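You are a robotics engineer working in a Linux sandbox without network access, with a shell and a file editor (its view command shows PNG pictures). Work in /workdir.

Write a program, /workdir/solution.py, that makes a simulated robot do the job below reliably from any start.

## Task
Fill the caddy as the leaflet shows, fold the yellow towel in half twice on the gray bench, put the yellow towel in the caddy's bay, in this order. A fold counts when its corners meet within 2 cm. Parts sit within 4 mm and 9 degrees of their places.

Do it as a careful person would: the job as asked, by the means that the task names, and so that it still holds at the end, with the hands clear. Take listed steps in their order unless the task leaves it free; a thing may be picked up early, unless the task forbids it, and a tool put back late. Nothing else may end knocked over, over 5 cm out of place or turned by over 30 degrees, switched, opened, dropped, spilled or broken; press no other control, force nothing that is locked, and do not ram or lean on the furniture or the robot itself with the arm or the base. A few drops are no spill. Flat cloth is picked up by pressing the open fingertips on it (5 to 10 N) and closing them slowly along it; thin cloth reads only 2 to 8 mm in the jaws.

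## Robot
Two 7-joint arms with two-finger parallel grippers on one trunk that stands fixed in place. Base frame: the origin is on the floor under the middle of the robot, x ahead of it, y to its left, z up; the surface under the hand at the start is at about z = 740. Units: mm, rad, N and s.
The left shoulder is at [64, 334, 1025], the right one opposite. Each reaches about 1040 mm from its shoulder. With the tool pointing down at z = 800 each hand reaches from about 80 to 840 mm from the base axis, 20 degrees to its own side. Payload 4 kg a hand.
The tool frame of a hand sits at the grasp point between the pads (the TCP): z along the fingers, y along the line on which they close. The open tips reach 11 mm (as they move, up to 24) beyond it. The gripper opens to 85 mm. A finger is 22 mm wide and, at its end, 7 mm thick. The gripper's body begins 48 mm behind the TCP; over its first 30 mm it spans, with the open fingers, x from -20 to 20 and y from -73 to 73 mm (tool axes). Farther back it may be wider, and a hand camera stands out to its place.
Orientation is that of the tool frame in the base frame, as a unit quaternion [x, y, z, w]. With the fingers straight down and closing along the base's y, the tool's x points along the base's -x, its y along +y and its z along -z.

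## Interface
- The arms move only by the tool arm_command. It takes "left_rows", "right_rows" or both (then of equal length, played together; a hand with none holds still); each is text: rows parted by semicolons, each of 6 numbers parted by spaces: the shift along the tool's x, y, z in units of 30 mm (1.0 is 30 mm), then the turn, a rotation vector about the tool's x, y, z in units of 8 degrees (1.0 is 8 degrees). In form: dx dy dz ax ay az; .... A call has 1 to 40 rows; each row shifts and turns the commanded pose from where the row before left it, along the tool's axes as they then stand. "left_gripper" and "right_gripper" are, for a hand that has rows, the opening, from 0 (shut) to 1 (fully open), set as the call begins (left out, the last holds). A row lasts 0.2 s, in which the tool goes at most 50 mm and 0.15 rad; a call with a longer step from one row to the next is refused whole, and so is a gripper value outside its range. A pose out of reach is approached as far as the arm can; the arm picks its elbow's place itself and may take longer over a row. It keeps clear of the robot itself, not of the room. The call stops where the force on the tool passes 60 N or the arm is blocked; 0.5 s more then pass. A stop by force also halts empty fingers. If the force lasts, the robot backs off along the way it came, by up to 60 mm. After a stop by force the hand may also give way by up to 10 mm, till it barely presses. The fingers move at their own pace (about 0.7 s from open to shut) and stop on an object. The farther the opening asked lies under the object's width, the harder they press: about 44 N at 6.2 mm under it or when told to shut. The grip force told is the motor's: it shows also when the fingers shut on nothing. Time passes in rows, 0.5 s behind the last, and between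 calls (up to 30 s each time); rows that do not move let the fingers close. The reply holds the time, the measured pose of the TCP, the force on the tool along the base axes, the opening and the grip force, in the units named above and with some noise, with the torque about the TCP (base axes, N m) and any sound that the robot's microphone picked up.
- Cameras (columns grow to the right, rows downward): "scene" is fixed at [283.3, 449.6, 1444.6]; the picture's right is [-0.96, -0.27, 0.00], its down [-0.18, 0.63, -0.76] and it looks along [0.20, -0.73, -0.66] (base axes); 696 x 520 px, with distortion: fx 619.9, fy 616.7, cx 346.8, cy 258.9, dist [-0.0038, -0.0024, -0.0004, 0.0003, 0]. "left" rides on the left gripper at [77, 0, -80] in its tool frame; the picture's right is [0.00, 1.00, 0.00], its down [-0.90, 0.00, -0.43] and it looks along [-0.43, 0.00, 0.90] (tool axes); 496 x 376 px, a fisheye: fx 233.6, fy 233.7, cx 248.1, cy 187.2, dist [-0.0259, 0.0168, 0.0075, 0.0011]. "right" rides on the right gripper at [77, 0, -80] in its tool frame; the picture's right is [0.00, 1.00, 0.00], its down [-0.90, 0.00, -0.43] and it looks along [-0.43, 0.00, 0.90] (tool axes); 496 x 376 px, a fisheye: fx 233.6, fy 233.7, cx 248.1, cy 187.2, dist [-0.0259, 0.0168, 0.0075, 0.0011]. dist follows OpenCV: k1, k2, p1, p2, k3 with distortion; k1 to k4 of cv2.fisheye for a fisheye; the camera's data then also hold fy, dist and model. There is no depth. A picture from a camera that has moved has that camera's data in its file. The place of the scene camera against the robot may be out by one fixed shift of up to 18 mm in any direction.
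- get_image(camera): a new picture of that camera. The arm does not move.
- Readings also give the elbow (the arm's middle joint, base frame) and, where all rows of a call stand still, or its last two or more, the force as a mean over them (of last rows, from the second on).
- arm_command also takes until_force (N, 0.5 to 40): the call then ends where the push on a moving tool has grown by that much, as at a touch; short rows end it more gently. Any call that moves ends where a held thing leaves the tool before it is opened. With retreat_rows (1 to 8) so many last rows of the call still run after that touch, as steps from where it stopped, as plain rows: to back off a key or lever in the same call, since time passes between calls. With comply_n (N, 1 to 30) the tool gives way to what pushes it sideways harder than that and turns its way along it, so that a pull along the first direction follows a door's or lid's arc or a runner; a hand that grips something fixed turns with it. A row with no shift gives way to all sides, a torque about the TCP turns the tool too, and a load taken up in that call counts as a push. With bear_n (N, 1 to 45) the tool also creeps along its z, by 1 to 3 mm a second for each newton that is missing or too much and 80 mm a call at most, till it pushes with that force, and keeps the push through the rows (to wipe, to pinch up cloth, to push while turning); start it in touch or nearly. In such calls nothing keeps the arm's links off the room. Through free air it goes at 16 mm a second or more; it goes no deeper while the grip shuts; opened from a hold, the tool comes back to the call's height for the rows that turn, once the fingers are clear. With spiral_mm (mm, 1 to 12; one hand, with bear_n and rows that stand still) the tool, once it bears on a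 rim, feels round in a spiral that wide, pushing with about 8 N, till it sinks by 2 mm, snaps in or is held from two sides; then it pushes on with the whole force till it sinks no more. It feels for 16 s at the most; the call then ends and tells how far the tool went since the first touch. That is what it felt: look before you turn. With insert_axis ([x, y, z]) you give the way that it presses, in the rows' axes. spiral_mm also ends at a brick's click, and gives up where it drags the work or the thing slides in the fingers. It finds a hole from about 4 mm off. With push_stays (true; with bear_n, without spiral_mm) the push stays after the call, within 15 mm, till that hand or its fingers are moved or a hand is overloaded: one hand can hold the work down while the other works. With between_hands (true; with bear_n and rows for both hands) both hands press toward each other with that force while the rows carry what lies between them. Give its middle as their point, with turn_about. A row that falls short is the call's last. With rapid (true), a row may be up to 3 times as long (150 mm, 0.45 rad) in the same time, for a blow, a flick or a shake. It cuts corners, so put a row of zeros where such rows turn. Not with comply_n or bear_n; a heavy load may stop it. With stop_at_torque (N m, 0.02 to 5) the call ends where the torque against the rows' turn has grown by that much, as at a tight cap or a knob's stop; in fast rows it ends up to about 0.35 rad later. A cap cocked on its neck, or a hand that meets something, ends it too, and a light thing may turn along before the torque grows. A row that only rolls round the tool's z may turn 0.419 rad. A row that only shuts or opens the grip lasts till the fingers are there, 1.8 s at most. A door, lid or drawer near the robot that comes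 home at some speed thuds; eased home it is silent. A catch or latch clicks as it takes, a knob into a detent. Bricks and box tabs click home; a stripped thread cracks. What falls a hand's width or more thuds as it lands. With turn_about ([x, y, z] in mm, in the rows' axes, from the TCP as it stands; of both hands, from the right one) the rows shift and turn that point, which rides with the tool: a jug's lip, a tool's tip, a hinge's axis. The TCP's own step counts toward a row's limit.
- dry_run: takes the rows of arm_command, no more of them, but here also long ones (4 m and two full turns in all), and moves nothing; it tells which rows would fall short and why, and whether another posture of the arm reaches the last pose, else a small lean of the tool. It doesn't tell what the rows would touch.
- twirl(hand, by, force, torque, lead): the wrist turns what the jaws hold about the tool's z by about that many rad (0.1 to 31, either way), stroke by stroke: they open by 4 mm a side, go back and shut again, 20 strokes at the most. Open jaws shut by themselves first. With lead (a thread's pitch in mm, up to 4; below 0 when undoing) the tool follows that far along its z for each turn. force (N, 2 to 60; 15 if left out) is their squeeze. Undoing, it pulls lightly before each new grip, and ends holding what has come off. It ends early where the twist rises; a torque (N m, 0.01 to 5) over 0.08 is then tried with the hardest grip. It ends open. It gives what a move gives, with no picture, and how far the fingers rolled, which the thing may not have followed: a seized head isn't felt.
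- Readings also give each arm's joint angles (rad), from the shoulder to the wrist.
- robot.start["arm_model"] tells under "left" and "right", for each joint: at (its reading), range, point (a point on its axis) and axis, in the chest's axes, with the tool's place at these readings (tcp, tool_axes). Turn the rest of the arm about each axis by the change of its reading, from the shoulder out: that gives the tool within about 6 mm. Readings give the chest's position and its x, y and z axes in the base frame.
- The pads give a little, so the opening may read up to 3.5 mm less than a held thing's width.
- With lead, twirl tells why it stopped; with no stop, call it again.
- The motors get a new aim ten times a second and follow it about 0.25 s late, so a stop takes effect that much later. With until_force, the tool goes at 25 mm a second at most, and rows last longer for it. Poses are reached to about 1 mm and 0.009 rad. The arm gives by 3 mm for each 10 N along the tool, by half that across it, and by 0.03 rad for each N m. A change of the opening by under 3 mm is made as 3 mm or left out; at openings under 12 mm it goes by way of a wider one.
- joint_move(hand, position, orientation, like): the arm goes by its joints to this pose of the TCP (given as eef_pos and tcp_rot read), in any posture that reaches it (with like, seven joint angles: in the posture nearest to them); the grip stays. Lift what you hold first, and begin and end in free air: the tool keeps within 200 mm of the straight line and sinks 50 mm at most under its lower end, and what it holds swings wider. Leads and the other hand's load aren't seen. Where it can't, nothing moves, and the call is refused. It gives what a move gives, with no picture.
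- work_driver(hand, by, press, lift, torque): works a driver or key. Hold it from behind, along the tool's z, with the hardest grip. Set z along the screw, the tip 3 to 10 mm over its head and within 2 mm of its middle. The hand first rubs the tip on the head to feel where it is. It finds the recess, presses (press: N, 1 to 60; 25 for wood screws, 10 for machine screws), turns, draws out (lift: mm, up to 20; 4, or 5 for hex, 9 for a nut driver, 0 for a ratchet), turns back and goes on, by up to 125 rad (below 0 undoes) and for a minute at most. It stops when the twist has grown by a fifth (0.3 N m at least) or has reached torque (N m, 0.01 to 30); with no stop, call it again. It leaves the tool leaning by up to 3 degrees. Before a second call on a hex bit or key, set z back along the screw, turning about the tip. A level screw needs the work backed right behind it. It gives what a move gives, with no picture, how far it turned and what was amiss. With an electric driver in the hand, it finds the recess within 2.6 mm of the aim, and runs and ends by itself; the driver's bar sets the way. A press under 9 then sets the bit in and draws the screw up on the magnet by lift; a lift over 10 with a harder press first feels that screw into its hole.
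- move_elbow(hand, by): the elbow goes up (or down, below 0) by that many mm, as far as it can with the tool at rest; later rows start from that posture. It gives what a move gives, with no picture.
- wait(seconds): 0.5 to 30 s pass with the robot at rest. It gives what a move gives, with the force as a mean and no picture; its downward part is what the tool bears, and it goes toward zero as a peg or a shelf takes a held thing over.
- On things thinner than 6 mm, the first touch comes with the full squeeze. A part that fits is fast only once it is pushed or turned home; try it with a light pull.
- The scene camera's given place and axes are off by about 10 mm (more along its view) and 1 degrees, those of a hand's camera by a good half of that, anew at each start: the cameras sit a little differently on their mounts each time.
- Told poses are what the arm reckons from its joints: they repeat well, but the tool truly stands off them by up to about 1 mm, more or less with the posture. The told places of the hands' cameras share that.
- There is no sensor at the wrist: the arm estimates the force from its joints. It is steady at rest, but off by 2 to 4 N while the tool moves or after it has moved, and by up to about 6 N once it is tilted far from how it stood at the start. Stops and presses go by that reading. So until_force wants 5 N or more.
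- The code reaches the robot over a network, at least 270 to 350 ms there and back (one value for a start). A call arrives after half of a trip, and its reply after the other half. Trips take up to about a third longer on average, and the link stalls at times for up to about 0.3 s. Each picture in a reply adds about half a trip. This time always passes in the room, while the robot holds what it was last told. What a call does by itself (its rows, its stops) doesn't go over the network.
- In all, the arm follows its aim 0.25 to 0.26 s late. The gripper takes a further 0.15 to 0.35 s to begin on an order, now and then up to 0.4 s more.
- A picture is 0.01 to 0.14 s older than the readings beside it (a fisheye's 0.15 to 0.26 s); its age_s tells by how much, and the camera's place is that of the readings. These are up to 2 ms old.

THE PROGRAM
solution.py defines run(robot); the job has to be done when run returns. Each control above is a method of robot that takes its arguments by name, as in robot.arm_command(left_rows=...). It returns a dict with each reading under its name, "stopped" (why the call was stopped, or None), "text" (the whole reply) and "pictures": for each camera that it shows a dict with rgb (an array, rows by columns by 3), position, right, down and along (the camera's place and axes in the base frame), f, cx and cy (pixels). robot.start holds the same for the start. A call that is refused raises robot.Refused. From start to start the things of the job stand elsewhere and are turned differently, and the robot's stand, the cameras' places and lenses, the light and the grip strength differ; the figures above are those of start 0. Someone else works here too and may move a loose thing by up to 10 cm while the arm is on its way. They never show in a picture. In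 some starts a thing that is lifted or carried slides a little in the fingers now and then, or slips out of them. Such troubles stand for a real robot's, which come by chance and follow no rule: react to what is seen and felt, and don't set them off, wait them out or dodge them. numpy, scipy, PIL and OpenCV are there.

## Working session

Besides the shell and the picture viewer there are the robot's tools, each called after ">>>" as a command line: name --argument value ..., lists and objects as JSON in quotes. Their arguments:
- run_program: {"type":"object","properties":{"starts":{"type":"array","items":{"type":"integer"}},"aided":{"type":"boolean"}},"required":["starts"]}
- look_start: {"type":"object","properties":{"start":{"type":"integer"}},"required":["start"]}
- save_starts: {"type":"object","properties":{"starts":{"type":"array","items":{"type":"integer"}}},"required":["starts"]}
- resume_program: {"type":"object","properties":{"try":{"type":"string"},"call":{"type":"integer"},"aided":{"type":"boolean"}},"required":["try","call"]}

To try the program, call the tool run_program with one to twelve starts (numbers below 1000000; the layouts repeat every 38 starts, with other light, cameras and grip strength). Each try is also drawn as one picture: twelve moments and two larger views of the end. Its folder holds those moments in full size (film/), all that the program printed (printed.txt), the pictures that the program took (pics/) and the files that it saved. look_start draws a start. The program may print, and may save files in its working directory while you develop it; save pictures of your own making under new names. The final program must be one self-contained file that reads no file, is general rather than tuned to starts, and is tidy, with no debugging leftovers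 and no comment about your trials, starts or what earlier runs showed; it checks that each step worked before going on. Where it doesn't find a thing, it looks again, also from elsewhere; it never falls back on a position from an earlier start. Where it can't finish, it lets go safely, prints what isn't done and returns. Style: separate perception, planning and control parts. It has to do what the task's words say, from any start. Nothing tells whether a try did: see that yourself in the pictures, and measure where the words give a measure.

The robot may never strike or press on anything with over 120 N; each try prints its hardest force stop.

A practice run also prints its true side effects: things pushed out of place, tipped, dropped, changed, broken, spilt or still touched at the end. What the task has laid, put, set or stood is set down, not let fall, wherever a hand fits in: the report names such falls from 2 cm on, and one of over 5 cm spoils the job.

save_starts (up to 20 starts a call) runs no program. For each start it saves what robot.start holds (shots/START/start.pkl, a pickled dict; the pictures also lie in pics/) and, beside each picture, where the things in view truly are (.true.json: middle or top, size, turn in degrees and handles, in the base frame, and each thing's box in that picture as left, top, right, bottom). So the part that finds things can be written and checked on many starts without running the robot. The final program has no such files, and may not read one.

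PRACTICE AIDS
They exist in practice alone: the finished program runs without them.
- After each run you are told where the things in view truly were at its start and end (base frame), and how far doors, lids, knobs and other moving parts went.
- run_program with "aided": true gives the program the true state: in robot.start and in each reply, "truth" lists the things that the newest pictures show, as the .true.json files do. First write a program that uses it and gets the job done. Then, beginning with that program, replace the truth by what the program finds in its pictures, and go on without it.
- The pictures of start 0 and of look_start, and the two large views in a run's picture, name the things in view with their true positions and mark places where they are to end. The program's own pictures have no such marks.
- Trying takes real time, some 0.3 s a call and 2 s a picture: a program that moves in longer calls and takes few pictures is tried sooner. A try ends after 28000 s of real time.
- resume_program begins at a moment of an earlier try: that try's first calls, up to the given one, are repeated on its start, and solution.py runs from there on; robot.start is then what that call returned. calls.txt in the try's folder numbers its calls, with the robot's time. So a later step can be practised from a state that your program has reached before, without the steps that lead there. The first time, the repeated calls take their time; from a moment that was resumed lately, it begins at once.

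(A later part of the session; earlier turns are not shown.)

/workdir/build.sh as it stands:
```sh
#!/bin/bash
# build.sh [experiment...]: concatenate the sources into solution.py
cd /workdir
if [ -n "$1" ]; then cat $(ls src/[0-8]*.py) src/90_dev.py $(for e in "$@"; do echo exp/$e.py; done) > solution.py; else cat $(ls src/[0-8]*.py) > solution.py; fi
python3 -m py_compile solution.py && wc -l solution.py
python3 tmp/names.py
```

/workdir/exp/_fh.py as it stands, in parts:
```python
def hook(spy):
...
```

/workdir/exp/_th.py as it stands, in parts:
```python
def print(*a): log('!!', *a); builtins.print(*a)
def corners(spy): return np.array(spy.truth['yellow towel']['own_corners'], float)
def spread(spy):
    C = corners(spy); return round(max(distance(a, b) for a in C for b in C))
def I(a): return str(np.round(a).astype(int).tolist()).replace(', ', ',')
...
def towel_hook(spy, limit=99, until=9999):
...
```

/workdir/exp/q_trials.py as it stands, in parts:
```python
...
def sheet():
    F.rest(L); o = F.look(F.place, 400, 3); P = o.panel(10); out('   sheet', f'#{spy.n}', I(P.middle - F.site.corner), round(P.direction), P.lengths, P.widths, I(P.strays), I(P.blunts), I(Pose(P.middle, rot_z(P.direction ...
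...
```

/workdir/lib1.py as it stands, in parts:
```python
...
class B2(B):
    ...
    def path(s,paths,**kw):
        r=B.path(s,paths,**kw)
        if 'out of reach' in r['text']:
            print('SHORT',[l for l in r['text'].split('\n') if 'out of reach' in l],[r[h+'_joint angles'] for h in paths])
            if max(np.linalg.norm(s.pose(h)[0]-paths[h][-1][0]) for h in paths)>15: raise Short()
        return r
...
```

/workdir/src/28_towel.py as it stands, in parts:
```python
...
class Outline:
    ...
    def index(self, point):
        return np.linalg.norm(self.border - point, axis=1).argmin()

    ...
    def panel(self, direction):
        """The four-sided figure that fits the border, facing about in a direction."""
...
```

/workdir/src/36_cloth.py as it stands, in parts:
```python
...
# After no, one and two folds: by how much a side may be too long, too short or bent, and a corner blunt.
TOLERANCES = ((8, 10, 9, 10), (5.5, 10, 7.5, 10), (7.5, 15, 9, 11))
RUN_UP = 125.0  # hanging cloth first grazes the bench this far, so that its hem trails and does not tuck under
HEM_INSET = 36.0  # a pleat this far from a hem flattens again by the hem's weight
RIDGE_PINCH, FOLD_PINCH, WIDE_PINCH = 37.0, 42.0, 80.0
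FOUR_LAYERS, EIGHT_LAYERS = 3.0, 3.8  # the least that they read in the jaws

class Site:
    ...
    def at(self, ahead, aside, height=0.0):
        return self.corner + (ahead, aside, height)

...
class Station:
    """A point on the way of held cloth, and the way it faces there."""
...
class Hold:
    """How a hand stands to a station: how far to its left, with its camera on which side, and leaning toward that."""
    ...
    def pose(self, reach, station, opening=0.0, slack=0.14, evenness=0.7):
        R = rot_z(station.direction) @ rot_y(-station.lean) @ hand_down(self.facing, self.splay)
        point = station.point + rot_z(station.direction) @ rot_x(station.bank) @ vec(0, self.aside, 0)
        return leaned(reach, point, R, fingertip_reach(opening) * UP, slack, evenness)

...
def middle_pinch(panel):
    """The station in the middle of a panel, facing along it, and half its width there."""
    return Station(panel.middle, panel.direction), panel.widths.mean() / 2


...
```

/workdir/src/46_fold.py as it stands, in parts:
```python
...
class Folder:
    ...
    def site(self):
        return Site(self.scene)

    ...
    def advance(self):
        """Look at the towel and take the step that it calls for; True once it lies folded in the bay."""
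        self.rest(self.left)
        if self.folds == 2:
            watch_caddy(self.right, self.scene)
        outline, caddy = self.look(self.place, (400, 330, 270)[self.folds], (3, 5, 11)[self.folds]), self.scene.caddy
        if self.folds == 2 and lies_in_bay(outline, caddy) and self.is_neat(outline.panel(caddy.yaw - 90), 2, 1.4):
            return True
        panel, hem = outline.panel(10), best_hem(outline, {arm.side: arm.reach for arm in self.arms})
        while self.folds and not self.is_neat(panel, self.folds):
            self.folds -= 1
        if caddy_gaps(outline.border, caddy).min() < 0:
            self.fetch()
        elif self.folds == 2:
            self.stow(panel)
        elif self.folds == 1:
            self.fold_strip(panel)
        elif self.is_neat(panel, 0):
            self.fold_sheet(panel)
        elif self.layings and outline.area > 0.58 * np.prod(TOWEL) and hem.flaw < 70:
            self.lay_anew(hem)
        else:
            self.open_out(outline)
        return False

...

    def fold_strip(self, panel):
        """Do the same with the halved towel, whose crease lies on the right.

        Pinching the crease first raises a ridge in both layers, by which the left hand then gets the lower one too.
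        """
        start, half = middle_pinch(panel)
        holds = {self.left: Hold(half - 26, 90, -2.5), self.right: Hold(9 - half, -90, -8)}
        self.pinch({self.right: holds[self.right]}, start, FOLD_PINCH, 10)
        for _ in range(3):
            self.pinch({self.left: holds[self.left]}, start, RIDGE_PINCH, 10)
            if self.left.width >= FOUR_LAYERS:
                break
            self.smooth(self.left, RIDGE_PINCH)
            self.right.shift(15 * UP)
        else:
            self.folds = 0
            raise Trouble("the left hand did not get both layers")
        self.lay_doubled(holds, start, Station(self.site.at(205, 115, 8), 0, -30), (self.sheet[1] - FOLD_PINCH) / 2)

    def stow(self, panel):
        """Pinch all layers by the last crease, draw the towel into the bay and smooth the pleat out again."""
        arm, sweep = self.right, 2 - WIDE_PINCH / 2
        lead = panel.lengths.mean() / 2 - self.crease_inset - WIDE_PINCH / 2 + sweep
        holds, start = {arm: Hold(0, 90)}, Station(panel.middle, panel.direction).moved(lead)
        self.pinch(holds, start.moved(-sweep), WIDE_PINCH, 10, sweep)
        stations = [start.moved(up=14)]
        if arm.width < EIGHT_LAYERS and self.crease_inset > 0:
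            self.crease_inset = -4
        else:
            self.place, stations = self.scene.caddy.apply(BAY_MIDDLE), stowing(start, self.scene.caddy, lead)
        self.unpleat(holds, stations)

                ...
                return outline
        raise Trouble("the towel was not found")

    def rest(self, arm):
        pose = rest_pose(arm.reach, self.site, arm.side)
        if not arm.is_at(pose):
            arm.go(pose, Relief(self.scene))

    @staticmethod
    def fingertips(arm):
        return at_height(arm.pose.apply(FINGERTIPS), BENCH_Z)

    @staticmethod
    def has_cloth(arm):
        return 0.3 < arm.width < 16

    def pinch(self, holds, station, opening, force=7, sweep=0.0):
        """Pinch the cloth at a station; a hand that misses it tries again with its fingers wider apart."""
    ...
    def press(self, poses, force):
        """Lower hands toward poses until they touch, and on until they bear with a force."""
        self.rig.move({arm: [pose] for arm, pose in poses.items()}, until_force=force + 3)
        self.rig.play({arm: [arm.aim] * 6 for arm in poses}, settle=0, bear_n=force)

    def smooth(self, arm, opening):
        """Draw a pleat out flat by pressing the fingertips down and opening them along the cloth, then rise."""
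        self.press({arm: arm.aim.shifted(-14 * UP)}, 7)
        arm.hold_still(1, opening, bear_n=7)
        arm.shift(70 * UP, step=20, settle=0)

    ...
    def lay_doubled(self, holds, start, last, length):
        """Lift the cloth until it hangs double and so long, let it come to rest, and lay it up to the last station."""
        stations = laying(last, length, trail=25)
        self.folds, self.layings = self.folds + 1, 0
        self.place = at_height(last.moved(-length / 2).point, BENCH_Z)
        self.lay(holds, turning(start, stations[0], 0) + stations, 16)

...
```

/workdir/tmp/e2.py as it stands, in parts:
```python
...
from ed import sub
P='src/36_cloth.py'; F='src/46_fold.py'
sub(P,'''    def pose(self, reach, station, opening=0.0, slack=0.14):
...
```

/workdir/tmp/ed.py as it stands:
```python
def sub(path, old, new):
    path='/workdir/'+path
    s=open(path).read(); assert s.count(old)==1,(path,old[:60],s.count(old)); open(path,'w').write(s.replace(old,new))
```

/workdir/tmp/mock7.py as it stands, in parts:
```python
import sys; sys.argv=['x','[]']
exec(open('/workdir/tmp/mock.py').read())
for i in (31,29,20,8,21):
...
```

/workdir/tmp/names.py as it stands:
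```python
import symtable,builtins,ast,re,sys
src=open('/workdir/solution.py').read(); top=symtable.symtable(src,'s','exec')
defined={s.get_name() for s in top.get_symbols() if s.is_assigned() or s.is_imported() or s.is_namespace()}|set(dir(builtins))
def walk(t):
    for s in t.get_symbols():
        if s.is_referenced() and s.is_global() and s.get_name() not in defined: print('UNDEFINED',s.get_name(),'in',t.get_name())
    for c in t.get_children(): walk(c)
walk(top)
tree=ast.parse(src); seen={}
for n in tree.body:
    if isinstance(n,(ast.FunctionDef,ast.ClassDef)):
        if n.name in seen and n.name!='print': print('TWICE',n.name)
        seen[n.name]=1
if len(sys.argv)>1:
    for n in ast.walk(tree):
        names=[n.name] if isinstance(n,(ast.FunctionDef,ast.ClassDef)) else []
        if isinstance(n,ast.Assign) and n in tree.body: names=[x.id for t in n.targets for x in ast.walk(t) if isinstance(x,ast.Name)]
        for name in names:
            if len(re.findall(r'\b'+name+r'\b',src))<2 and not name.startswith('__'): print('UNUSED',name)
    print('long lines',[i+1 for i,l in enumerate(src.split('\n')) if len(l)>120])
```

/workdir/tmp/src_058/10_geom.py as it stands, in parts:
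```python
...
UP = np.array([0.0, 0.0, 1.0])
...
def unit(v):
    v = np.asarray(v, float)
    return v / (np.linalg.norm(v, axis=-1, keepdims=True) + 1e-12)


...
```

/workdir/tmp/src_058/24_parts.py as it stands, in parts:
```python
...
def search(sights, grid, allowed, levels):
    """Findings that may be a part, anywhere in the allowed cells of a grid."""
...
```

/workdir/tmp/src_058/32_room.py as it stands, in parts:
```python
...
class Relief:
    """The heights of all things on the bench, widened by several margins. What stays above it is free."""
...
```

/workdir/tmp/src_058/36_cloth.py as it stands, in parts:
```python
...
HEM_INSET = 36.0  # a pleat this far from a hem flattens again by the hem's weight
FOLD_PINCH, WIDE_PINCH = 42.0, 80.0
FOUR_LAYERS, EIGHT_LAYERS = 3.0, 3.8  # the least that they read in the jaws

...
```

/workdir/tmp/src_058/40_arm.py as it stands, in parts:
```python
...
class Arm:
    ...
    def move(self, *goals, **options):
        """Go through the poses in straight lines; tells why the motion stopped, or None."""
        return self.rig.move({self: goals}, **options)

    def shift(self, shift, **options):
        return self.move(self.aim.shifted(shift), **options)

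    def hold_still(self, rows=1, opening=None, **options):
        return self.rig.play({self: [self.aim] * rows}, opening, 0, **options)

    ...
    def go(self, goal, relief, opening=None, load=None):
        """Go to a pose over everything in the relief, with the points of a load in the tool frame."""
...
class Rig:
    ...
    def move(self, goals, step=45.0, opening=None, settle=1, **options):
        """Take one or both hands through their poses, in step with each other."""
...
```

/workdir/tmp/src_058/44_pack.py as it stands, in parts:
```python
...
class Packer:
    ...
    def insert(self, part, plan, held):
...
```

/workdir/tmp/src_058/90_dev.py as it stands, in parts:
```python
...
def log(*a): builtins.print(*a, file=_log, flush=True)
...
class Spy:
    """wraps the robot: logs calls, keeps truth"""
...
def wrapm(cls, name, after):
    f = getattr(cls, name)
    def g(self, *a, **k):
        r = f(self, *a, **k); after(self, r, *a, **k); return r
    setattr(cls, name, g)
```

```bash
cd /workdir; cat > tmp/pan.py <<'E'
import glob,re,sys
rows=[]
for f in sorted(glob.glob('runs/0[4-9]*/log.txt')):
    prev=''
    for l in open(f):
        if l.startswith('!! STEP'): prev=l.split()[2]
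        if 'TRIAL' in l: prev='trial'
        if 'RESET' in l: prev='reset'
        m=re.search(r'panel#(\d+) f(\d) m([\d.]+).* L \[(.*?)\] W \[(.*?)\] stray (\S+) blunt (\S+) C (\S+) (\S+)',l)
        if m and m[2]==sys.argv[1] and prev in sys.argv[2:]:
            rows.append((max(eval(m[9])),f.split('/')[1],m[1],prev,m[3],' '.join(m[4].split()),' '.join(m[5].split()),m[6],m[7],[c[2] for c in eval(m[8])]))
for r in sorted(rows): print(*r)
E
python3 tmp/pan.py 1 fold_sheet; echo; python3 tmp/pan.py 2 fold_strip stow; cat tmp/mock.py | head -60
```

```text
3 056_start51 121 fold_sheet 0.56 315.1 313.8 147.5 144.9 [4,3,3,4] [6,5,2,1] [2, 2, 2, 1]
3 061_start43 116 fold_sheet 0.32 294.3 294.8 155.7 156.6 [2,1,1,2] [3,3,2,3] [1, 2, 1, 1]
4 048_start10 243 fold_sheet 0.47 294.7 292.2 156. 158. [3,4,1,2] [2,5,1,2] [1, 2, 1, 1]
4 056_start59 104 fold_sheet 0.52 293.8 292.2 157.4 157.3 [4,3,3,2] [3,5,5,3] [1, 1, 3, 2]
4 057_start48 150 fold_sheet 0.78 315.9 311.2 146.3 145.3 [6,4,5,2] [3,7,3,1] [1, 3, 2, 1]
4 062_start67 83 fold_sheet 0.56 297.1 292.8 155. 157.1 [2,2,1,2] [3,4,2,1] [2, 1, 2, 4]
4 062_start69 153 fold_sheet 1.11 314.1 318.3 146.6 144.7 [4,7,8,2] [5,5,10,1] [3, 1, 1, 4]
6 062_start58 115 fold_sheet 0.48 296.6 292.5 157.4 157. [2,3,2,2] [4,4,1,1] [2, 4, 2, 1]
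7 048_start21 173 fold_sheet 0.41 316.5 314.1 148.1 146.2 [4,4,4,2] [4,4,3,0] [9, 4, 1, 2]
7 056_start41 117 fold_sheet 0.60 292.8 293.9 154.8 156.1 [4,3,3,3] [5,6,1,4] [5, 5, 2, 2]
7 061_start67 116 fold_sheet 0.88 295.7 296.2 154.9 159. [4,4,6,5] [1,6,0,9] [1, 1, 6, 1]
7 062_start46 87 fold_sheet 0.34 294.2 294.1 155.9 155.8 [1,2,3,1] [1,3,1,2] [1, 1, 8, 7]
8 061_start58 163 fold_sheet 0.58 294.4 297.2 157.3 155.5 [3,3,3,3] [1,2,1,4] [7, 3, 7, 14]
9 054_start46 90 fold_sheet 0.51 294.6 296.6 156.4 157. [3,3,2,1] [1,5,1,1] [8, 4, 1, 1]
9 061_start69 103 fold_sheet 0.83 315.2 314.3 146.4 145.1 [6,5,3,2] [3,7,5,1] [10, 1, 1, 3]
10 058_start46 102 fold_sheet 0.40 294.8 296.2 155.9 154.9 [3,2,2,2] [3,2,2,1] [1, 1, 3, 11]
11 058_start59 107 fold_sheet 0.45 296.5 294.9 156.6 156.2 [3,2,1,2] [3,3,1,1] [3, 1, 12, 11]
12 054_start42 97 fold_sheet 1.13 303. 289.2 156.9 155.7 [3,2,3,2] [5,4,1,2] [1, 1, 2, 3]
13 048_start20 105 fold_sheet 0.64 295.5 297.6 154.9 153.9 [2,1,6,6] [3,1,2,6] [6, 2, 4, 2]
14 047_start29 179 fold_sheet 0.61 299.5 297.1 158.4 156.9 [5,6,1,2] [3,8,1,1] [3, 6, 1, 1]
17 047_start22 184 fold_sheet 0.35 313.6 315.7 146.7 145.7 [5,3,3,3] [5,5,1,1] [18, 1, 1, 14]
19 048_start33 269 fold_sheet 0.89 314.8 313.4 132.4 131.4 [4,8,7,4] [6,3,10,3] [1, 1, 7, 1]
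21 047_start13 181 fold_sheet 0.52 295.4 294.8 155.4 156.1 [7,5,1,7] [8,1,1,1] [19, 1, 7, 8]
22 062_start69 246 fold_sheet 0.57 295.6 289.9 155. 156.5 [4,3,2,3] [4,6,1,1] [3, 6, 1, 18]
26 048_start33 160 fold_sheet 1.05 313.9 311.1 156.5 141.5 [3,3,5,3] [4,4,2,2] [5, 7, 4, 16]
27 046_start29 94 fold_sheet 0.24 295.7 290.7 157.6 157.5 [3,2,3,2] [1,4,1,1] [1, 1, 4, 2]
35 054_start39 142 fold_sheet 0.67 298.2 292. 156.9 155.6 [5,6,3,3] [5,5,1,2] [1, 1, 6, 14]
35 054_start54 93 fold_sheet 0.93 299.9 289. 163.7 152.6 [7,2,4,8] [9,1,0,4] [3, 1, 4, 1]
38 048_start21 98 fold_sheet 2.12 313.1 294. 170.7 151.8 [17,2,4,18] [21,2,2,2] [9, 1, 13, 7]

9 061_start69 149 stow 0.91 144.8 152.7 142.4 146.6 [2,6,5,6] [3,3,7,8] [15, 11, 9, 7]
9 061_start69 151 stow 0.91 144.8 152.3 142.3 146.7 [2,6,5,5] [3,3,7,8] [15, 11, 9, 7]
12 057_start48 167 fold_strip 0.24 158.4 158.1 145.5 145.1 [2,2,1,2] [3,3,2,3] [5, 7, 1, 3]
13 058_start46 183 stow 1.96 156.2 164.6 132.4 125.8 [3,6,8,8] [5,2,6,12] [9, 8, 7, 16]
13 061_start69 128 fold_strip 0.35 159.2 157.1 144.5 143.3 [2,2,2,2] [4,3,4,2] [12, 6, 2, 1]
14 054_start46 108 fold_strip 0.24 148.8 149.2 154.4 154.4 [2,1,3,1] [1,3,1,2] [1, 8, 2, 1]
18 058_start46 165 stow 1.11 157. 156.3 146.7 142.8 [5,3,3,5] [6,4,4,3] [10, 9, 7, 18]
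20 061_start58 212 stow 1.31 154.2 156.8 149.2 142.3 [2,4,3,4] [1,1,3,5] [22, 10, 7, 23]
20 061_start58 214 stow 1.38 153.8 157.3 149.7 142.5 [1,4,3,4] [2,1,3,5] [22, 10, 7, 23]
21 048_start10 266 fold_strip 1.49 160.4 140.2 160.9 154.9 [3,3,6,7] [4,4,5,8] [11, 10, 17, 9]
22 047_start29 206 stow 1.02 170.7 142.2 148.6 121.9 [10,14,16,11] [13,8,12,3] [7, 17, 7, 9]
22 058_start46 145 stow 1.38 159.5 157.6 149. 145.2 [5,5,4,7] [8,6,6,6] [11, 9, 7, 19]
22 058_start46 147 stow 1.06 156.6 155.2 146.3 142.6 [6,4,4,7] [8,6,6,5] [11, 9, 7, 19]
24 047_start22 210 stow 1.24 164.3 127.5 142.7 129.9 [13,6,19,13] [18,3,1,6] [23, 14, 13, 7]
24 054_start46 121 stow 1.48 157.2 160.3 146.7 137.7 [2,5,5,2] [3,3,7,2] [7, 14, 10, 9]
24 058_start46 124 fold_strip 0.94 151.4 151.7 151.6 160.7 [10,10,4,3] [2,13,4,3] [6, 3, 1, 16]
24 061_start58 190 fold_strip 0.44 150.3 147.8 154.6 154. [2,1,3,2] [1,2,1,2] [16, 2, 1, 21]
25 047_start22 198 fold_strip 0.37 158.8 155.6 147.2 145.2 [4,4,3,1] [3,7,1,1] [21, 7, 6, 1]
26 046_start29 124 stow 1.30 153.8 154.3 154.2 114.6 [9,8,7,9] [12,1,2,2] [14, 18, 7, 21]
27 047_start29 193 fold_strip 0.91 161.6 147.1 154.5 157.9 [10,10,4,4] [2,12,3,6] [1, 11, 1, 2]
28 061_start43 183 stow 2.56 162.6 166.2 158. 131.4 [15,8,8,14] [18,2,9,7] [10, 9, 9, 7]
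28 061_start43 185 stow 2.49 163.2 165.7 158.2 131.2 [15,8,6,14] [18,2,9,7] [10, 9, 9, 7]
29 046_start29 111 fold_strip 0.98 162.5 147.1 158.8 157.4 [14,14,4,3] [2,17,5,6] [5, 12, 1, 13]
29 048_start33 180 fold_strip 1.31 157.2 153.1 142.6 153.8 [14,5,5,13] [16,6,3,2] [1, 1, 8, 19]
29 061_start67 152 fold_strip 1.71 159.8 148.2 152.8 158.1 [12,11,3,3] [3,14,3,3] [2, 1, 1, 3]
30 048_start10 278 stow 1.60 158.5 161.4 152.2 133.7 [2,7,5,3] [1,3,1,2] [11, 16, 21, 11]
31 061_start43 164 fold_strip 1.78 160.4 146.4 153.6 161.9 [13,13,2,2] [1,18,1,3] [2, 1, 1, 1]
33 048_start21 193 fold_strip 1.17 169. 155.9 145. 149.3 [13,13,2,3] [2,16,1,5] [2, 3, 5, 6]
34 061_start67 169 stow 2.02 159. 162.1 149.5 147.3 [8,6,5,9] [10,6,9,5] [8, 7, 7, 12]
34 061_start67 171 stow 2.00 159.7 162. 149.6 147.3 [8,6,5,10] [11,6,9,4] [8, 7, 7, 12]
37 054_start54 116 fold_strip 1.36 159.2 153.5 156.5 167.4 [14,13,12,6] [8,16,12,6] [1, 1, 1, 2]
38 048_start21 205 stow 2.41 156.8 143.3 168.7 158.6 [9,5,6,9] [10,3,0,1] [14, 34, 13, 13]
41 056_start51 144 fold_strip 3.32 149.5 98.8 156.9 140.6 [12,4,12,11] [21,1,2,1] [2, 1, 2, 1]
44 047_start13 214 stow 1.39 160.1 159.9 155.6 129.7 [21,11,11,20] [25,1,2,1] [28, 15, 10, 9]
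44 058_start59 139 fold_strip 2.97 173.7 146.6 155.9 157.1 [20,19,4,1] [1,24,1,1] [7, 2, 20, 9]
47 048_start33 296 fold_strip 2.90 184.6 143. 144.1 136.5 [19,19,6,3] [5,26,3,4] [13, 1, 8, 2]
50 047_start13 202 fold_strip 1.71 179. 133. 160.8 152.5 [22,21,9,3] [3,28,2,3] [23, 9, 1, 5]
51 056_start59 122 fold_strip 2.10 158.5 160.8 120.7 156.6 [14,13,3,10] [2,21,1,4] [1, 1, 1, 1]
57 054_start54 128 stow 3.03 174.3 160.5 164.1 147. [12,2,7,15] [16,1,1,10] [7, 10, 7, 10]
86 057_start48 187 stow 3.24 162.3 131.6 176.2 163.6 [4,9,10,7] [4,6,12,8] [36, 17, 32, 36]
95 054_start42 118 fold_strip 3.97 182.7 144.8 171. 153.5 [20,22,15,15] [14,24,14,2] [1, 1, 1, 1]
119 048_start20 128 fold_strip 2.24 165.3 160.3 176.8 163.7 [18,22,18,18] [23,0,31,5] [1, 1, 2, 4]
import sys; sys.path.insert(0,'/workdir')
from dev import *
def segd(a,b,c,d):
    s=np.linspace(0,1,12)[:,None]; return np.linalg.norm((a+(b-a)*s)[:,None]-(c+(d-c)*s)[None],axis=2).min()
def links(reach,pose):
    w=pose.p-reach.hand*pose.R[:,2]; t=w-reach.shoulder; d=min(np.linalg.norm(t),734.9); al=unit(t)
    rise=np.arccos((reach.upper**2+d*d-reach.fore**2)/(2*reach.upper*d)); e=reach.shoulder+reach.upper*(np.cos(rise)*al+np.sin(rise)*unit(UP-al*al[2]))
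    return [(reach.shoulder,e,55),(e,w,50),(w,pose.backed(110).p,46),(pose.backed(110).p,pose.p,20),(pose.apply(vec(40,0,-105)),pose.apply(vec(80,0,-105)),22)]
class Fake(Outline):
    def __init__(s,corners):
        c=np.array(corners); b=np.vstack([np.linspace(p,q,int(distance(p,q)/1.5),endpoint=False) for p,q in zip(c,np.roll(c,-1,0))])
        Outline.__init__(s,b,[])
        assert s.area>0
def rect(c,d,l,w): return Fake([c+rot_z(d)@vec(a*l/2,b*w/2,0) for a,b in ((1,1),(-1,1),(-1,-1),(1,-1))])
class MRig(Rig):
    def __init__(s,st):
        class R: pass
        R.start=st; s.robot=R; s.reading=dict(st); s.left,s.right=Arm(s,'left'),Arm(s,'right'); s.tag=''; s.stats={}
        for a in (s.left,s.right): s.put(a,PARKED[a.side],a.reach.posture([PARKED[a.side]])[0][0]); s.reading[a.side+'_finger_force']=40; s.reading[a.side+"_width"]=4
    def put(s,a,p,q):
        s.reading.update({a.side+'_eef_pos':p.p,a.side+'_tcp_rot':Rotation.from_matrix(p.R).as_quat(),a.side+'_joint angles':q,a.side+'_elbow':[0,0,2000]}); a.aim=p
    def play(s,paths,opening=None,settle=1,**o):
        st=s.stats.setdefault(s.tag,[9,999,0,0]); n=len(next(iter(paths.values()))); st[3]+=0.2*(n+settle)+1
        if o.get('until_force')==6: n=max(1,n//3)
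        for k in range(n):
            for a,path in paths.items():
                sl,q=a.reach.follow([path[k]],a.joints); old=st[0]; st[0]=min(st[0],sl); s.put(a,path[k],q)
                if sl<0<=old: print('  SLACK',s.tag,sys._getframe(2).f_code.co_name,sys._getframe(3).f_code.co_name,a.side,k,n,path[k].p,path[k].R[:,2],round(path[k].yaw),q)
                if 'bear_n' in o: st[2]=max(st[2],np.degrees(np.arccos(-path[k].R[2,2])))
            oc=st[1]
            if k%2==0: st[1]=min(st[1],min(segd(a,b,c,d)-r-r2 for a,b,r in links(s.left.reach,s.left.aim) for c,d,r2 in links(s.right.reach,s.right.aim)))
            if st[1]<10<=oc: print('  CLEAR',s.tag,sys._getframe(2).f_code.co_name,k,n,s.left.aim.p,s.left.aim.R[:,2],s.right.aim.p,s.right.aim.R[:,2])
Arm.look=lambda s:None
def regroup(s,goal,onward=None): print('REGROUP',s.side,s.rig.tag); s.rig.put(s,goal,s.reach.posture([goal])[0][0])
Arm.regroup=regroup
Q=[]
LL=[]
import dev; dev.hanging_length=lambda v,t: np.clip(LL[-1]+19,200,400); dev.hanging_tip=lambda v,top,b: top-vec(20,10,LL.pop()); dev.find_towel=lambda *a: Q.pop(0)()
def sim(i,swap=False):
    rig=MRig(pickle.load(open(f'shots/{i}/start.pkl','rb'))); be=bench_true(i); C=caddy_true(i)
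    if i==21: be=(395,1175,-810,570)
    if i==24: be=(245,1025,-910,470)
    sc=Scene(be,C,Pose([500,-700,740]),Pose([be[0]+570,be[2]+690,740])); F=Folder(rig,sc); S=F.site
    A,B=TOWEL[::-1] if not swap else TOWEL
    tw=at_height(truth0(i)['yellow towel']['centre'],740)
    rig.tag='fetch'; Q[:]=[lambda:rect(tw,30,150,150)]; F.fetch()
    for tag,shape in (('openR',[S.at(330,60),S.at(240,210),S.at(110,200),S.at(170,70)]),('openL',[S.at(330,160),S.at(240,410),S.at(110,200),S.at(170,170)])):
        rig.tag=tag; F.rest(F.left); Q[:]=[lambda:Fake([S.at(290,390),S.at(80,180),S.at(290,0)])]; LL[:]=[380,100,100,200,100,100]
        F.openings=0; F.open_out(Fake(shape))
    for k in range(2):
        rig.tag='relay'+'NRF'[k]; Q[:]=[lambda:0]*9; Q[0]=lambda:rect(F.place,0,A,B); F.rest(F.left); o=F.look(F.place,400,3); F.lay_anew(list(hems(o))[k])
    for tag,d,l,w in (('fold1',0,A-36,B),('fold2',28,B,A/2),('stow',0,B/2,A/2),('end',-90,B/2,A/2)):
        rig.tag=tag; Q[0]=lambda:rect(F.place,d,l,w); F.advance()
    print(i,S.corner[:2].round(),' '.join(f'{k} {v[0]:.2f}/{v[1]:.0f}/{v[2]:.0f}' for k,v in rig.stats.items()), [round(v[3]) for v in rig.stats.values()] if i==3 else '')
for f in [0]:
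    dev.watch_caddy=lambda *a:0
    for i in eval(sys.argv[1]): sim(i,len(sys.argv)>2)
```

```bash
cd /workdir; cp -r src tmp/src_062; cat > tmp/e1.py <<'E'
import sys; sys.path.insert(0,'/workdir/tmp')
from ed import sub
import re
s=open('src/46_fold.py').read()
a=s.index('    def fold_strip(self, panel):'); b=s.index('    def stow(self, panel):')
s=s[:a]+'''    def fold_strip(self, panel):
        """Do the same with the halved towel, whose crease lies on the right.

        The left hand presses hard and not far from the right one, so that the lower layer buckles with the upper.
        """
        start, half = middle_pinch(panel)
        holds = {self.left: Hold(half - 44, 90, -7), self.right: Hold(9 - half, -90, -11)}
        self.pinch(holds, start, FOLD_PINCH, 17)
        self.lay_doubled(holds, start, Station(self.site.at(205, 115, 8), 0, -30), (self.sheet[1] - FOLD_PINCH) / 2)

    def flatten_corners(self, panel):
        """Stroke over the four corners, which curl up where they were held, and keep them down for a while."""
        arm, corner = self.right, panel.corners[1]

        def over(inset, height):
            point = corner + inset * unit(panel.middle - corner) + height * UP
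            return Hold(0, 90).pose(arm.reach, Station(point, panel.direction))

        arm.go(over(45, 60), Relief(self.scene), 0)
        arm.move(over(45, 12), over(9, 12), step=12, settle=0)
        self.press({arm: over(9, 8)}, 10)
        arm.hold_still(35, bear_n=10)
        arm.shift(70 * UP, step=20, settle=0)

'''+s[b:]
a=s.index('    def smooth(self, arm, opening):'); b=s.index('    @staticmethod\n    def unjam')
s=s[:a]+s[b:]
open('src/46_fold.py','w').write(s)
sub('src/46_fold.py',"            self.stow(panel)\n","            self.flatten_corners(panel)\n            self.stow(panel)\n")
sub('src/46_fold.py',"[arm.aim] * 6 for arm in poses}","[arm.aim] * 7 for arm in poses}")
sub('src/36_cloth.py',"RIDGE_PINCH, FOLD_PINCH, WIDE_PINCH = 37.0, 42.0, 80.0\nFOUR_LAYERS, EIGHT_LAYERS = 3.0, 3.8  # the least that they read in the jaws","FOLD_PINCH, WIDE_PINCH = 42.0, 80.0\nEIGHT_LAYERS = 3.8  # the least that they read in the jaws")
sub('src/36_cloth.py',"(5.5, 10, 7.5, 10), (7.5, 15, 9, 11))","(6.5, 10, 9, 12), (7.5, 15, 8, 9.5))")
E
python3 tmp/e1.py; cat >> exp/_th.py <<'E'
def trace_hook(spy):
    def show(tag, self):
        if 'yellow towel' in spy.truth and self.folds: log(f'!!     {tag}#{spy.n}', f'w{self.left.width}/{self.right.width}', spread(spy), I(corners(spy) - self.site.corner))
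    wrapm(Folder, 'pinch', lambda self, *a, **k: show('pinched', self))
    wrapm(Folder, 'flatten_corners', lambda self, *a, **k: show('patted', self))
    wrapm(Folder, 'unpleat', lambda self, *a, **k: show('unpleated', self))
E
cat > exp/full.py <<'E'
job = run
def run(robot):
    spy = Spy(robot); hook(spy); towel_hook(spy, 14, 1100); trace_hook(spy)
    wrapm(Packer, 'fill', lambda s, r: log(f'!! FILLED #{spy.n} t{spy.last["time"]}'))
    try: job(spy)
    except Enough: print('ENOUGH')
    log('!! END spread', spread(spy), f't{spy.last["time"]}')
E
./build.sh; time python3 tmp/mock.py 21,3,8,10,4,20; cat src/90_dev.py
```

```text
2820 solution.py
21 [395.  68.] fetch 0.14/185/0 openR 0.04/48/2 openL 0.04/48/2 relayN 0.14/138/0 relayR 0.06/15/15 fold1 0.15/58/0 fold2 0.02/43/11 stow 0.09/102/15 end 0.85/544/0 
3 [345.  83.] fetch 0.14/189/0 openR 0.05/38/2 openL 0.05/38/2 relayN 0.14/137/0 relayR 0.08/42/9 fold1 0.14/69/0 fold2 0.15/41/11 stow 0.16/100/15 end 0.97/546/0 [32, 145, 150, 34, 40, 36, 34, 60, 4]
8 [395. -70.] fetch 0.15/183/0 openR 0.15/49/2 openL 0.15/49/2 relayN 0.15/145/0 relayR 0.04/13/0 fold1 0.14/100/0 fold2 0.15/40/11 stow 0.25/114/15 end 0.51/550/0 
10 [395. -28.] fetch 0.14/203/0 openR 0.14/44/2 openL 0.14/44/2 relayN 0.14/121/0 relayR 0.00/22/3 fold1 0.15/88/0 fold2 0.16/40/11 stow 0.26/108/15 end 0.88/549/0 
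4 [280. -13.] fetch 0.16/194/0 openR 0.14/49/2 openL 0.14/49/2 relayN 0.17/123/0 relayR 0.15/71/0 fold1 0.18/113/0 fold2 0.39/40/11 stow 0.43/94/15 end 0.60/550/0 
20 [280. -70.] fetch 0.15/180/0 openR 0.18/57/2 openL 0.18/57/2 relayN 0.20/118/0 relayR 0.19/68/0 fold1 0.17/127/0 fold2 0.28/40/11 stow 0.48/94/15 end 0.78/550/0 
import builtins, os, time, pickle, json
np.set_printoptions(precision=1, suppress=True, linewidth=170)
_log = open('log.txt', 'w')
def log(*a): builtins.print(*a, file=_log, flush=True)
try: START = int(os.getcwd().split('start')[-1])
except ValueError: START = -1
class Spy:
    """wraps the robot: logs calls, keeps truth"""
    def __init__(s, robot):
        s.r = robot; s.start = robot.start; s.Refused = robot.Refused; s.t0 = time.time(); s.n = 0
        s.truth = {}; s.rec = []; s.trace = []; s.last = robot.start; s.note(robot.start)
    def note(s, r):
        for t in r.get('truth') or []: s.truth[t['name']] = t
    def __getattr__(s, name):
        f = getattr(s.r, name)
        def g(**kw):
            r = f(**kw); s.n += 1; s.note(r)
            if name == 'get_image':
                log(f"#{s.n} img {kw['camera']}")
                s.rec.append(dict(n=s.n, camera=kw['camera'], truth=r.get('truth'), reading={k: v for k, v in s.last.items() if k not in ('pictures', 'text', 'truth', 'arm_model')}))
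                pickle.dump(s.rec, open('rec.pkl', 'wb'))
            elif name != 'dry_run':
                s.last = r
                if 'yellow towel' in s.truth: s.trace.append(dict(n=s.n, t=r['time'], C=np.array(s.truth['yellow towel']['own_corners'], float), **{h: (np.array(r[h + '_eef_pos']), np.array(r[h + '_tcp_rot']), r[h + '_width']) for h in ('left', 'right')})); pickle.dump(s.trace, open('trace.pkl', 'wb'))
                hs = [h for h in ('left', 'right') if h + '_rows' in kw or kw.get('hand') == h]
                opts = {k: (round(v, 2) if isinstance(v, float) else v) for k, v in kw.items() if 'rows' not in k and k not in ('position', 'orientation', 'like', 'hand')}
                if 'out of reach' in r['text'] or 'fell short' in r['text']: log('!! SHORT', [l[:160] for l in r['text'].split('\n') if 'reach' in l or 'short' in l][:1])
                extra = [l for l in r['text'].split('\n') if l and l.split(':')[0] not in r and not l.startswith('truth')]
                log(f"  #{s.n} {name[:5]} t{r['time']} r{time.time()-s.t0:.0f}", *[f"{h[0]}{np.array(r[h+'_eef_pos'])} F{np.array(r[h+'_wrist_force'])} w{r[h+'_width']}/{r[h+'_finger_force']:.0f} q{np.array(r[h+'_joint angles'])[2:]}" for h in hs], opts or '', (r['stopped'] or '')[:75], *extra)
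            return r
        return g
    def at(s, name):
        t = s.truth[name]; return np.array(t.get('centre', t.get('top')), float)
def for_cam(c, R): return Pose(np.array(c, float) - R @ CAMERA_AT, R)
def wrapm(cls, name, after):
    f = getattr(cls, name)
    def g(self, *a, **k):
        r = f(self, *a, **k); after(self, r, *a, **k); return r
    setattr(cls, name, g)
real	0m20.546s
user	0m19.110s
sys	0m1.551s
```

```bash
cd /workdir; cat src/44_pack.py; cat src/42_survey.py
```

```text
# ============================================================================
# Control: filling the caddy
# ============================================================================

HOLE_DEPTH = INSERT_Z - FLOOR_Z
# Where a part is tried if it lands on its hole's rim: along the pads, and across them.
PROBES = ((0, 0), (1.6, 0), (-1.6, 0), (0, 1.3), (0, -1.3), (3.2, 0), (-3.2, 0), (4.8, 0), (-4.8, 0))
BLADE_PROBES = ((0, 0), (0, 1.3), (0, -1.3), (1.8, 0), (-1.8, 0))


class Packer:
    """Takes the parts to their holes, one by one."""

    def __init__(self, arm, scene):
        self.arm, self.scene = arm, scene
        self.misses = []  # the grasps that have led to trouble

    def fill(self):
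        for _ in range(3):
            for part in KIT:
                self.seat(part)
            if self.check():
                return
        raise Trouble("the parts do not stay in their holes")

    def seat(self, part):
        for sway in (5, 5, 5, 5, 12, 12, 12, 12, 12):
            if self.scene.is_seated(part, sway):
                return
            self.advance(part)
        raise Trouble(f"the {part.name} could not be set in its hole")

    def check(self):
        """Look the filled caddy over; a part that it does not show is sought."""
        arm, scene = self.arm, self.scene
        watch_caddy(arm, scene)
        views = [view_caddy(arm, scene, aside, 260) for aside in (-110, 110)]
        for part in KIT:
            if scene.finding_in_hole(part, views).likeness < 0.2:
                self.find_again(part, scene.hole(part).p, 170)
        return all(map(scene.is_seated, KIT))

    def advance(self, part):
        """Move a part once, and find out where that has left it."""
        arm, scene = self.arm, self.scene
        found = scene.parts[part]
        if tilt_of(found.pose) > 3 and not found.inspected:
            self.find_again(part, found.pose.apply(part.middle), 60)
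        plan = plan_step(arm.reach, scene, part, self.misses)
        if plan is None:
            raise Trouble(f"there is no way to take hold of the {part.name}")
        try:
            held = self.pick(part, plan)
            if distance(plan.target.p, scene.hole(part).p) < 1:
                self.insert(part, plan, held)
            else:
                self.set_down(part, plan.grip, plan.target, held)
        except Trouble as trouble:
            print(f"{part.name}: {trouble}")
            self.misses.append(plan.start @ plan.grip.tool)
            last = arm.pose.p if part not in scene.parts else scene.parts[part].pose.p
            self.let_go(part)
            self.find_again(part, last, 170)

    def find_again(self, part, near, radius):
        if not inspect(self.arm, self.scene, part, near, radius):
            comb_bench(self.arm, self.scene, part)

    def let_go(self, part):
        """Open the jaws, after lowering whatever is still in them till it rests, and rise."""
        arm = self.arm
        if part not in self.scene.parts and arm.holds():
            arm.move(arm.pose.at_height(BENCH_Z), until_force=8)
        arm.set_opening(min(arm.width + 16, FULL_OPENING))
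        arm.shift(max(880 - arm.pose.p[2], 20) * UP, step=25)

    def sighted(self, part, plan, views, allowance=0.0):
        """Keep a plan on its part, which the last of the views must still show; tells the pose of the grasp."""
        before = self.scene.parts[part]
        if not self.scene.confirm(part, views[-1:], allowance):
            raise Trouble("it is not where it was")
        if len(views) > 1:
            self.scene.parts[part] = before
            self.scene.confirm(part, views, allowance)
        plan.start = self.scene.parts[part].pose @ before.pose.inverse() @ plan.start
        return plan.start @ plan.grip.tool

    def pick(self, part, plan):
        """Grip a part and lift it off; tells its pose in the tool frame."""
        arm, grip, relief = self.arm, plan.grip, Relief(self.scene)
        above = (plan.start @ grip.tool).shifted(70 * UP)
        arm.go(beside(arm.reach, above, 70) if part.is_slim else above, relief, grip.opening)
        views = [arm.look()]
        grasp = self.sighted(part, plan, views)
        arm.move(grasp.shifted(70 * UP), grasp.shifted(55 * UP), settle=0)
        if arm.move(grasp, until_force=12):
            raise Trouble("the fingers met something")
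        grasp = self.sighted(part, plan, views + [arm.look()], 0.17)
        if not arm.is_at(grasp, 1.5):
            arm.move(grasp, step=4)
        held = centred(part, arm.pose.inverse() @ plan.start, grip)
        arm.set_opening(0)
        if abs(arm.width - grip.width) > 3.5:
            raise Trouble("the jaws did not close on it")
        del self.scene.parts[part]
        arm.shift(25 * UP, step=12, settle=0)
        return held

    def carry(self, part, target, held):
        """Bring a held part over a target pose; tells a view from there and how it now sits in the fingers."""
        arm = self.arm
        arm.go((target @ held.inverse()).shifted(32 * UP), Relief(self.scene), load=held.apply(part.vertices))
        view = arm.look()
        if not arm.holds():
            raise Trouble("it slipped from the fingers")
        return view, self.scene.held_pose(part, view, held)

    def insert(self, part, plan, held):
        arm, scene = self.arm, self.scene
        target = scene.caddy.inverse() @ plan.target
        for _ in range(3):
            view, held = self.carry(part, scene.caddy @ target, held)
            if not scene.confirm_caddy(view, part.shapes(arm.pose @ held)):
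                find_caddy_again(arm, scene, held.apply(part.vertices))
            place = scene.caddy @ target @ held.inverse()
            if arm.is_at(place.shifted(32 * UP), 8):
                break
        if not self.feel_into_hole(part, place):
            arm.shift(25 * UP, step=12)
            grip = replace(plan.grip, tool=held.inverse())
            aside, _ = best_target(arm.reach, Relief(scene), grip, aside_targets(arm.reach, scene, part, 0), arm.joints)
            if aside is None:
                raise Trouble("it did not go into its hole")
            return self.set_down(part, grip, aside, held)
        scene.parts[part] = Finding(scene.hole(part), 0.0, False)
        if not scene.confirm_in_hole(part, self.release(plan.grip)):
            scene.parts[part].pose = scene.hole(part).shifted(10 * UP)
            raise Trouble("it does not stand in its hole")

    def feel_into_hole(self, part, place):
        """Lower a held part into its hole, trying round about if it lands on the rim.

        A blade that stops part way down has turned in the fingers on an end of its slot.
        """
        arm = self.arm
        across = unit(at_height(place.R[:, 1], 0))
        for along, sideways in BLADE_PROBES if part.is_blade else PROBES:
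            bottom = place.shifted(along * np.cross(across, UP) + sideways * across)
            arm.move(bottom.shifted((HOLE_DEPTH + 4) * UP), step=8)
            for force in (8, 14):
                arm.move(bottom.shifted(-3 * UP), until_force=force)
                short = arm.pose.p[2] - bottom.p[2]
                if not 2.5 < short < HOLE_DEPTH - 3:
                    break
            if not arm.holds():
                raise Trouble("it slipped from the fingers")
            if short < HOLE_DEPTH - 4:
                return short < 2.5 or not part.is_blade
            arm.shift(5 * UP, settle=0)
        return False

    def set_down(self, part, grip, target, held):
        _, held = self.carry(part, target, held)
        place = target @ held.inverse()
        self.arm.move(place.shifted(16 * UP), step=10, settle=0)
        self.arm.move(place.shifted(-8 * UP), until_force=15 if part.is_blade else 7)
        self.scene.parts[part] = Finding(target, 0.0, True, inspected=True)
        if not self.scene.confirm(part, self.release(grip)):
            raise Trouble("it is not as it was set down")

    def release(self, grip):
        """Ease off, open the jaws and rise; tells two views of what they held."""
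        arm = self.arm
        arm.move(arm.pose, settle=0)
        arm.set_opening(grip.release)
        arm.shift(85 * UP, step=20)
        views = [arm.look()]
        arm.go(beside(arm.reach, arm.aim, 90), Relief(self.scene))
        return views + [arm.look()]


# ============================================================================
# Control: looking round
# ============================================================================

PARKED = {"left": Pose([400, 330, 1090], hand_down(-20)), "right": Pose([400, -560, 1090], hand_down(10))}
SURVEY = ((380, -650, 0), (660, -650, 15), (660, -350, 25), (380, -350, 0))
SECOND_SURVEY = ((640, -150, 30), (300, -150, 10), (300, -500, 10), (560, -480, 20))


def sweep(arm, stations):
    """Views from high over the bench, before anything is known about it."""
    views = []
    for x, y, lean in stations:
        R = hand_down(10, lean)
        goal = Pose(vec(x, y, 1130) - R @ CAMERA_AT, R)
        arm.run(arm.reach.way(arm.aim, [goal], arm.joints)[0])
        if not arm.is_at(goal):
            arm.regroup(goal)
        views.append(arm.look())
    return views


def rise_and_park(arm):
    goals = [arm.pose.at_height(max(arm.pose.p[2], SAFE_Z)), PARKED[arm.side]]
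    arm.run(arm.reach.way(arm.aim, goals, arm.joints)[0])
    if not arm.is_at(goals[-1]):
        arm.regroup(goals[-1])


def survey(rig):
    """Find the furniture; tells the scene and the views of it."""
    arm, views = rig.right, []
    rise_and_park(rig.left)
    for stations in (SURVEY, SECOND_SURVEY):
        views += sweep(arm, stations)
        caddy = find_caddy(views)
        furniture = caddy and (find_board(views, caddy), find_leaflet(views, caddy))
        if furniture and all(furniture):
            break
    else:
        raise Trouble("the caddy, the drying board or the leaflet was not found")
    return Scene(find_bench(views), caddy, *furniture), views


def find_parts(arm, scene, views):
    """Calibrate the camera on the caddy's insert, and find the parts in the survey's views or in new ones."""
    calibrate_camera(arm, scene, views)
    scene.bench = find_bench(views)
    scene.board = find_board(views, scene.caddy) or scene.board
    scene.leaflet = find_leaflet(views, scene.caddy) or scene.leaflet
    scene.check_stands(views)
    for part in KIT:
        if part not in scene.parts and not scene.seek(part, views):
            comb_bench(arm, scene, part, views)


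def calibrate_camera(arm, scene, far):
    """Find how the camera sits on its mount, and with it the caddy's exact place."""
    insert = scene.caddy.apply(vec(-95, 0, 20))
    relief = Relief(scene, extra=KIT[-1].shapes(scene.stand(KIT[-1])))
    for turn in (0, 15):
        near = []
        for facing, aside, height in ((0, 130, 290), (-80, 0, 175), (0, -50, 185), (80, 0, 175)):
            point = insert + vec(0, aside, 0)
            camera = point + height * (UP + 0.25 * heading(facing + turn))
            near.append(arm.look_at(point, camera, relief, facing + turn))
        fit = calibrate([view for view in near if view], far, scene.caddy, KIT, arm.mount)
        if fit is not None:
            arm.mount, scene.caddy = fit
            return
    raise Trouble(f"the {arm.side} camera could not be set by the caddy's insert")


def comb_bench(arm, scene, part, views=None):
    """Look over the bench place by place till a part is found."""
    x0, _, y0, _ = scene.bench
    views = [] if views is None else views
    for dx, dy in ((40, 450), (40, 220), (250, 220), (440, 220), (440, 470), (250, 450), (250, 700), (40, 700), (250, 930)):
        point = vec(x0 + dx, y0 + dy, BENCH_Z)
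        view = arm.look_at(point, point + 330 * UP, Relief(scene))
        if view is not None:
            views.append(view)
            if scene.seek(part, views[-6:]) and inspect(arm, scene, part, scene.parts[part].pose.apply(part.middle)):
                return
    raise Trouble(f"the {part.name} was not found")


def inspect(arm, scene, part, point, radius=60.0):
    """Look for a part round a point from three sides."""
    point, relief = at_height(point, BENCH_Z + 15), Relief(scene)
    height = 220 + 0.5 * radius
    offsets = [0.4 * height * heading(angle) + height * UP for angle in (180, -60, 60)]
    views = [arm.look_at(point, point + offset, relief) for offset in offsets]
    views = [view for view in views if view]
    if len(views) < 2 or not scene.seek(part, views, point, radius):
        return False
    scene.parts[part].inspected = True
    return True


def view_caddy(arm, scene, aside, height, load=None):
    middle = scene.caddy.p
    pose = vantage(arm.reach, Relief(scene), middle, middle + vec(0, aside, height), arm.joints)
    if pose is None:
        raise Trouble("the caddy cannot be seen")
    arm.go(pose, Relief(scene), load=load)
    return arm.look()


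def find_caddy_again(arm, scene, load=None):
    """Look for the caddy from high up, with the points of a load in the tool frame."""
    views = [view_caddy(arm, scene, aside, 380, load) for aside in (-70, 70)]
    guess = find_caddy(views)
    if guess is None or not any(scene.confirm_caddy(view, [] if load is None else [view.tool.apply(load)], guess)
                                for view in views):
        raise Trouble("the caddy was not found again")


def watch_caddy(arm, scene):
    """Make sure of the caddy's place."""
    if not scene.confirm_caddy(view_caddy(arm, scene, 0, 300)):
        find_caddy_again(arm, scene)
```

```bash
cd /workdir; ./build.sh _th _fh full
```

```text
2941 solution.py
TWICE run
```

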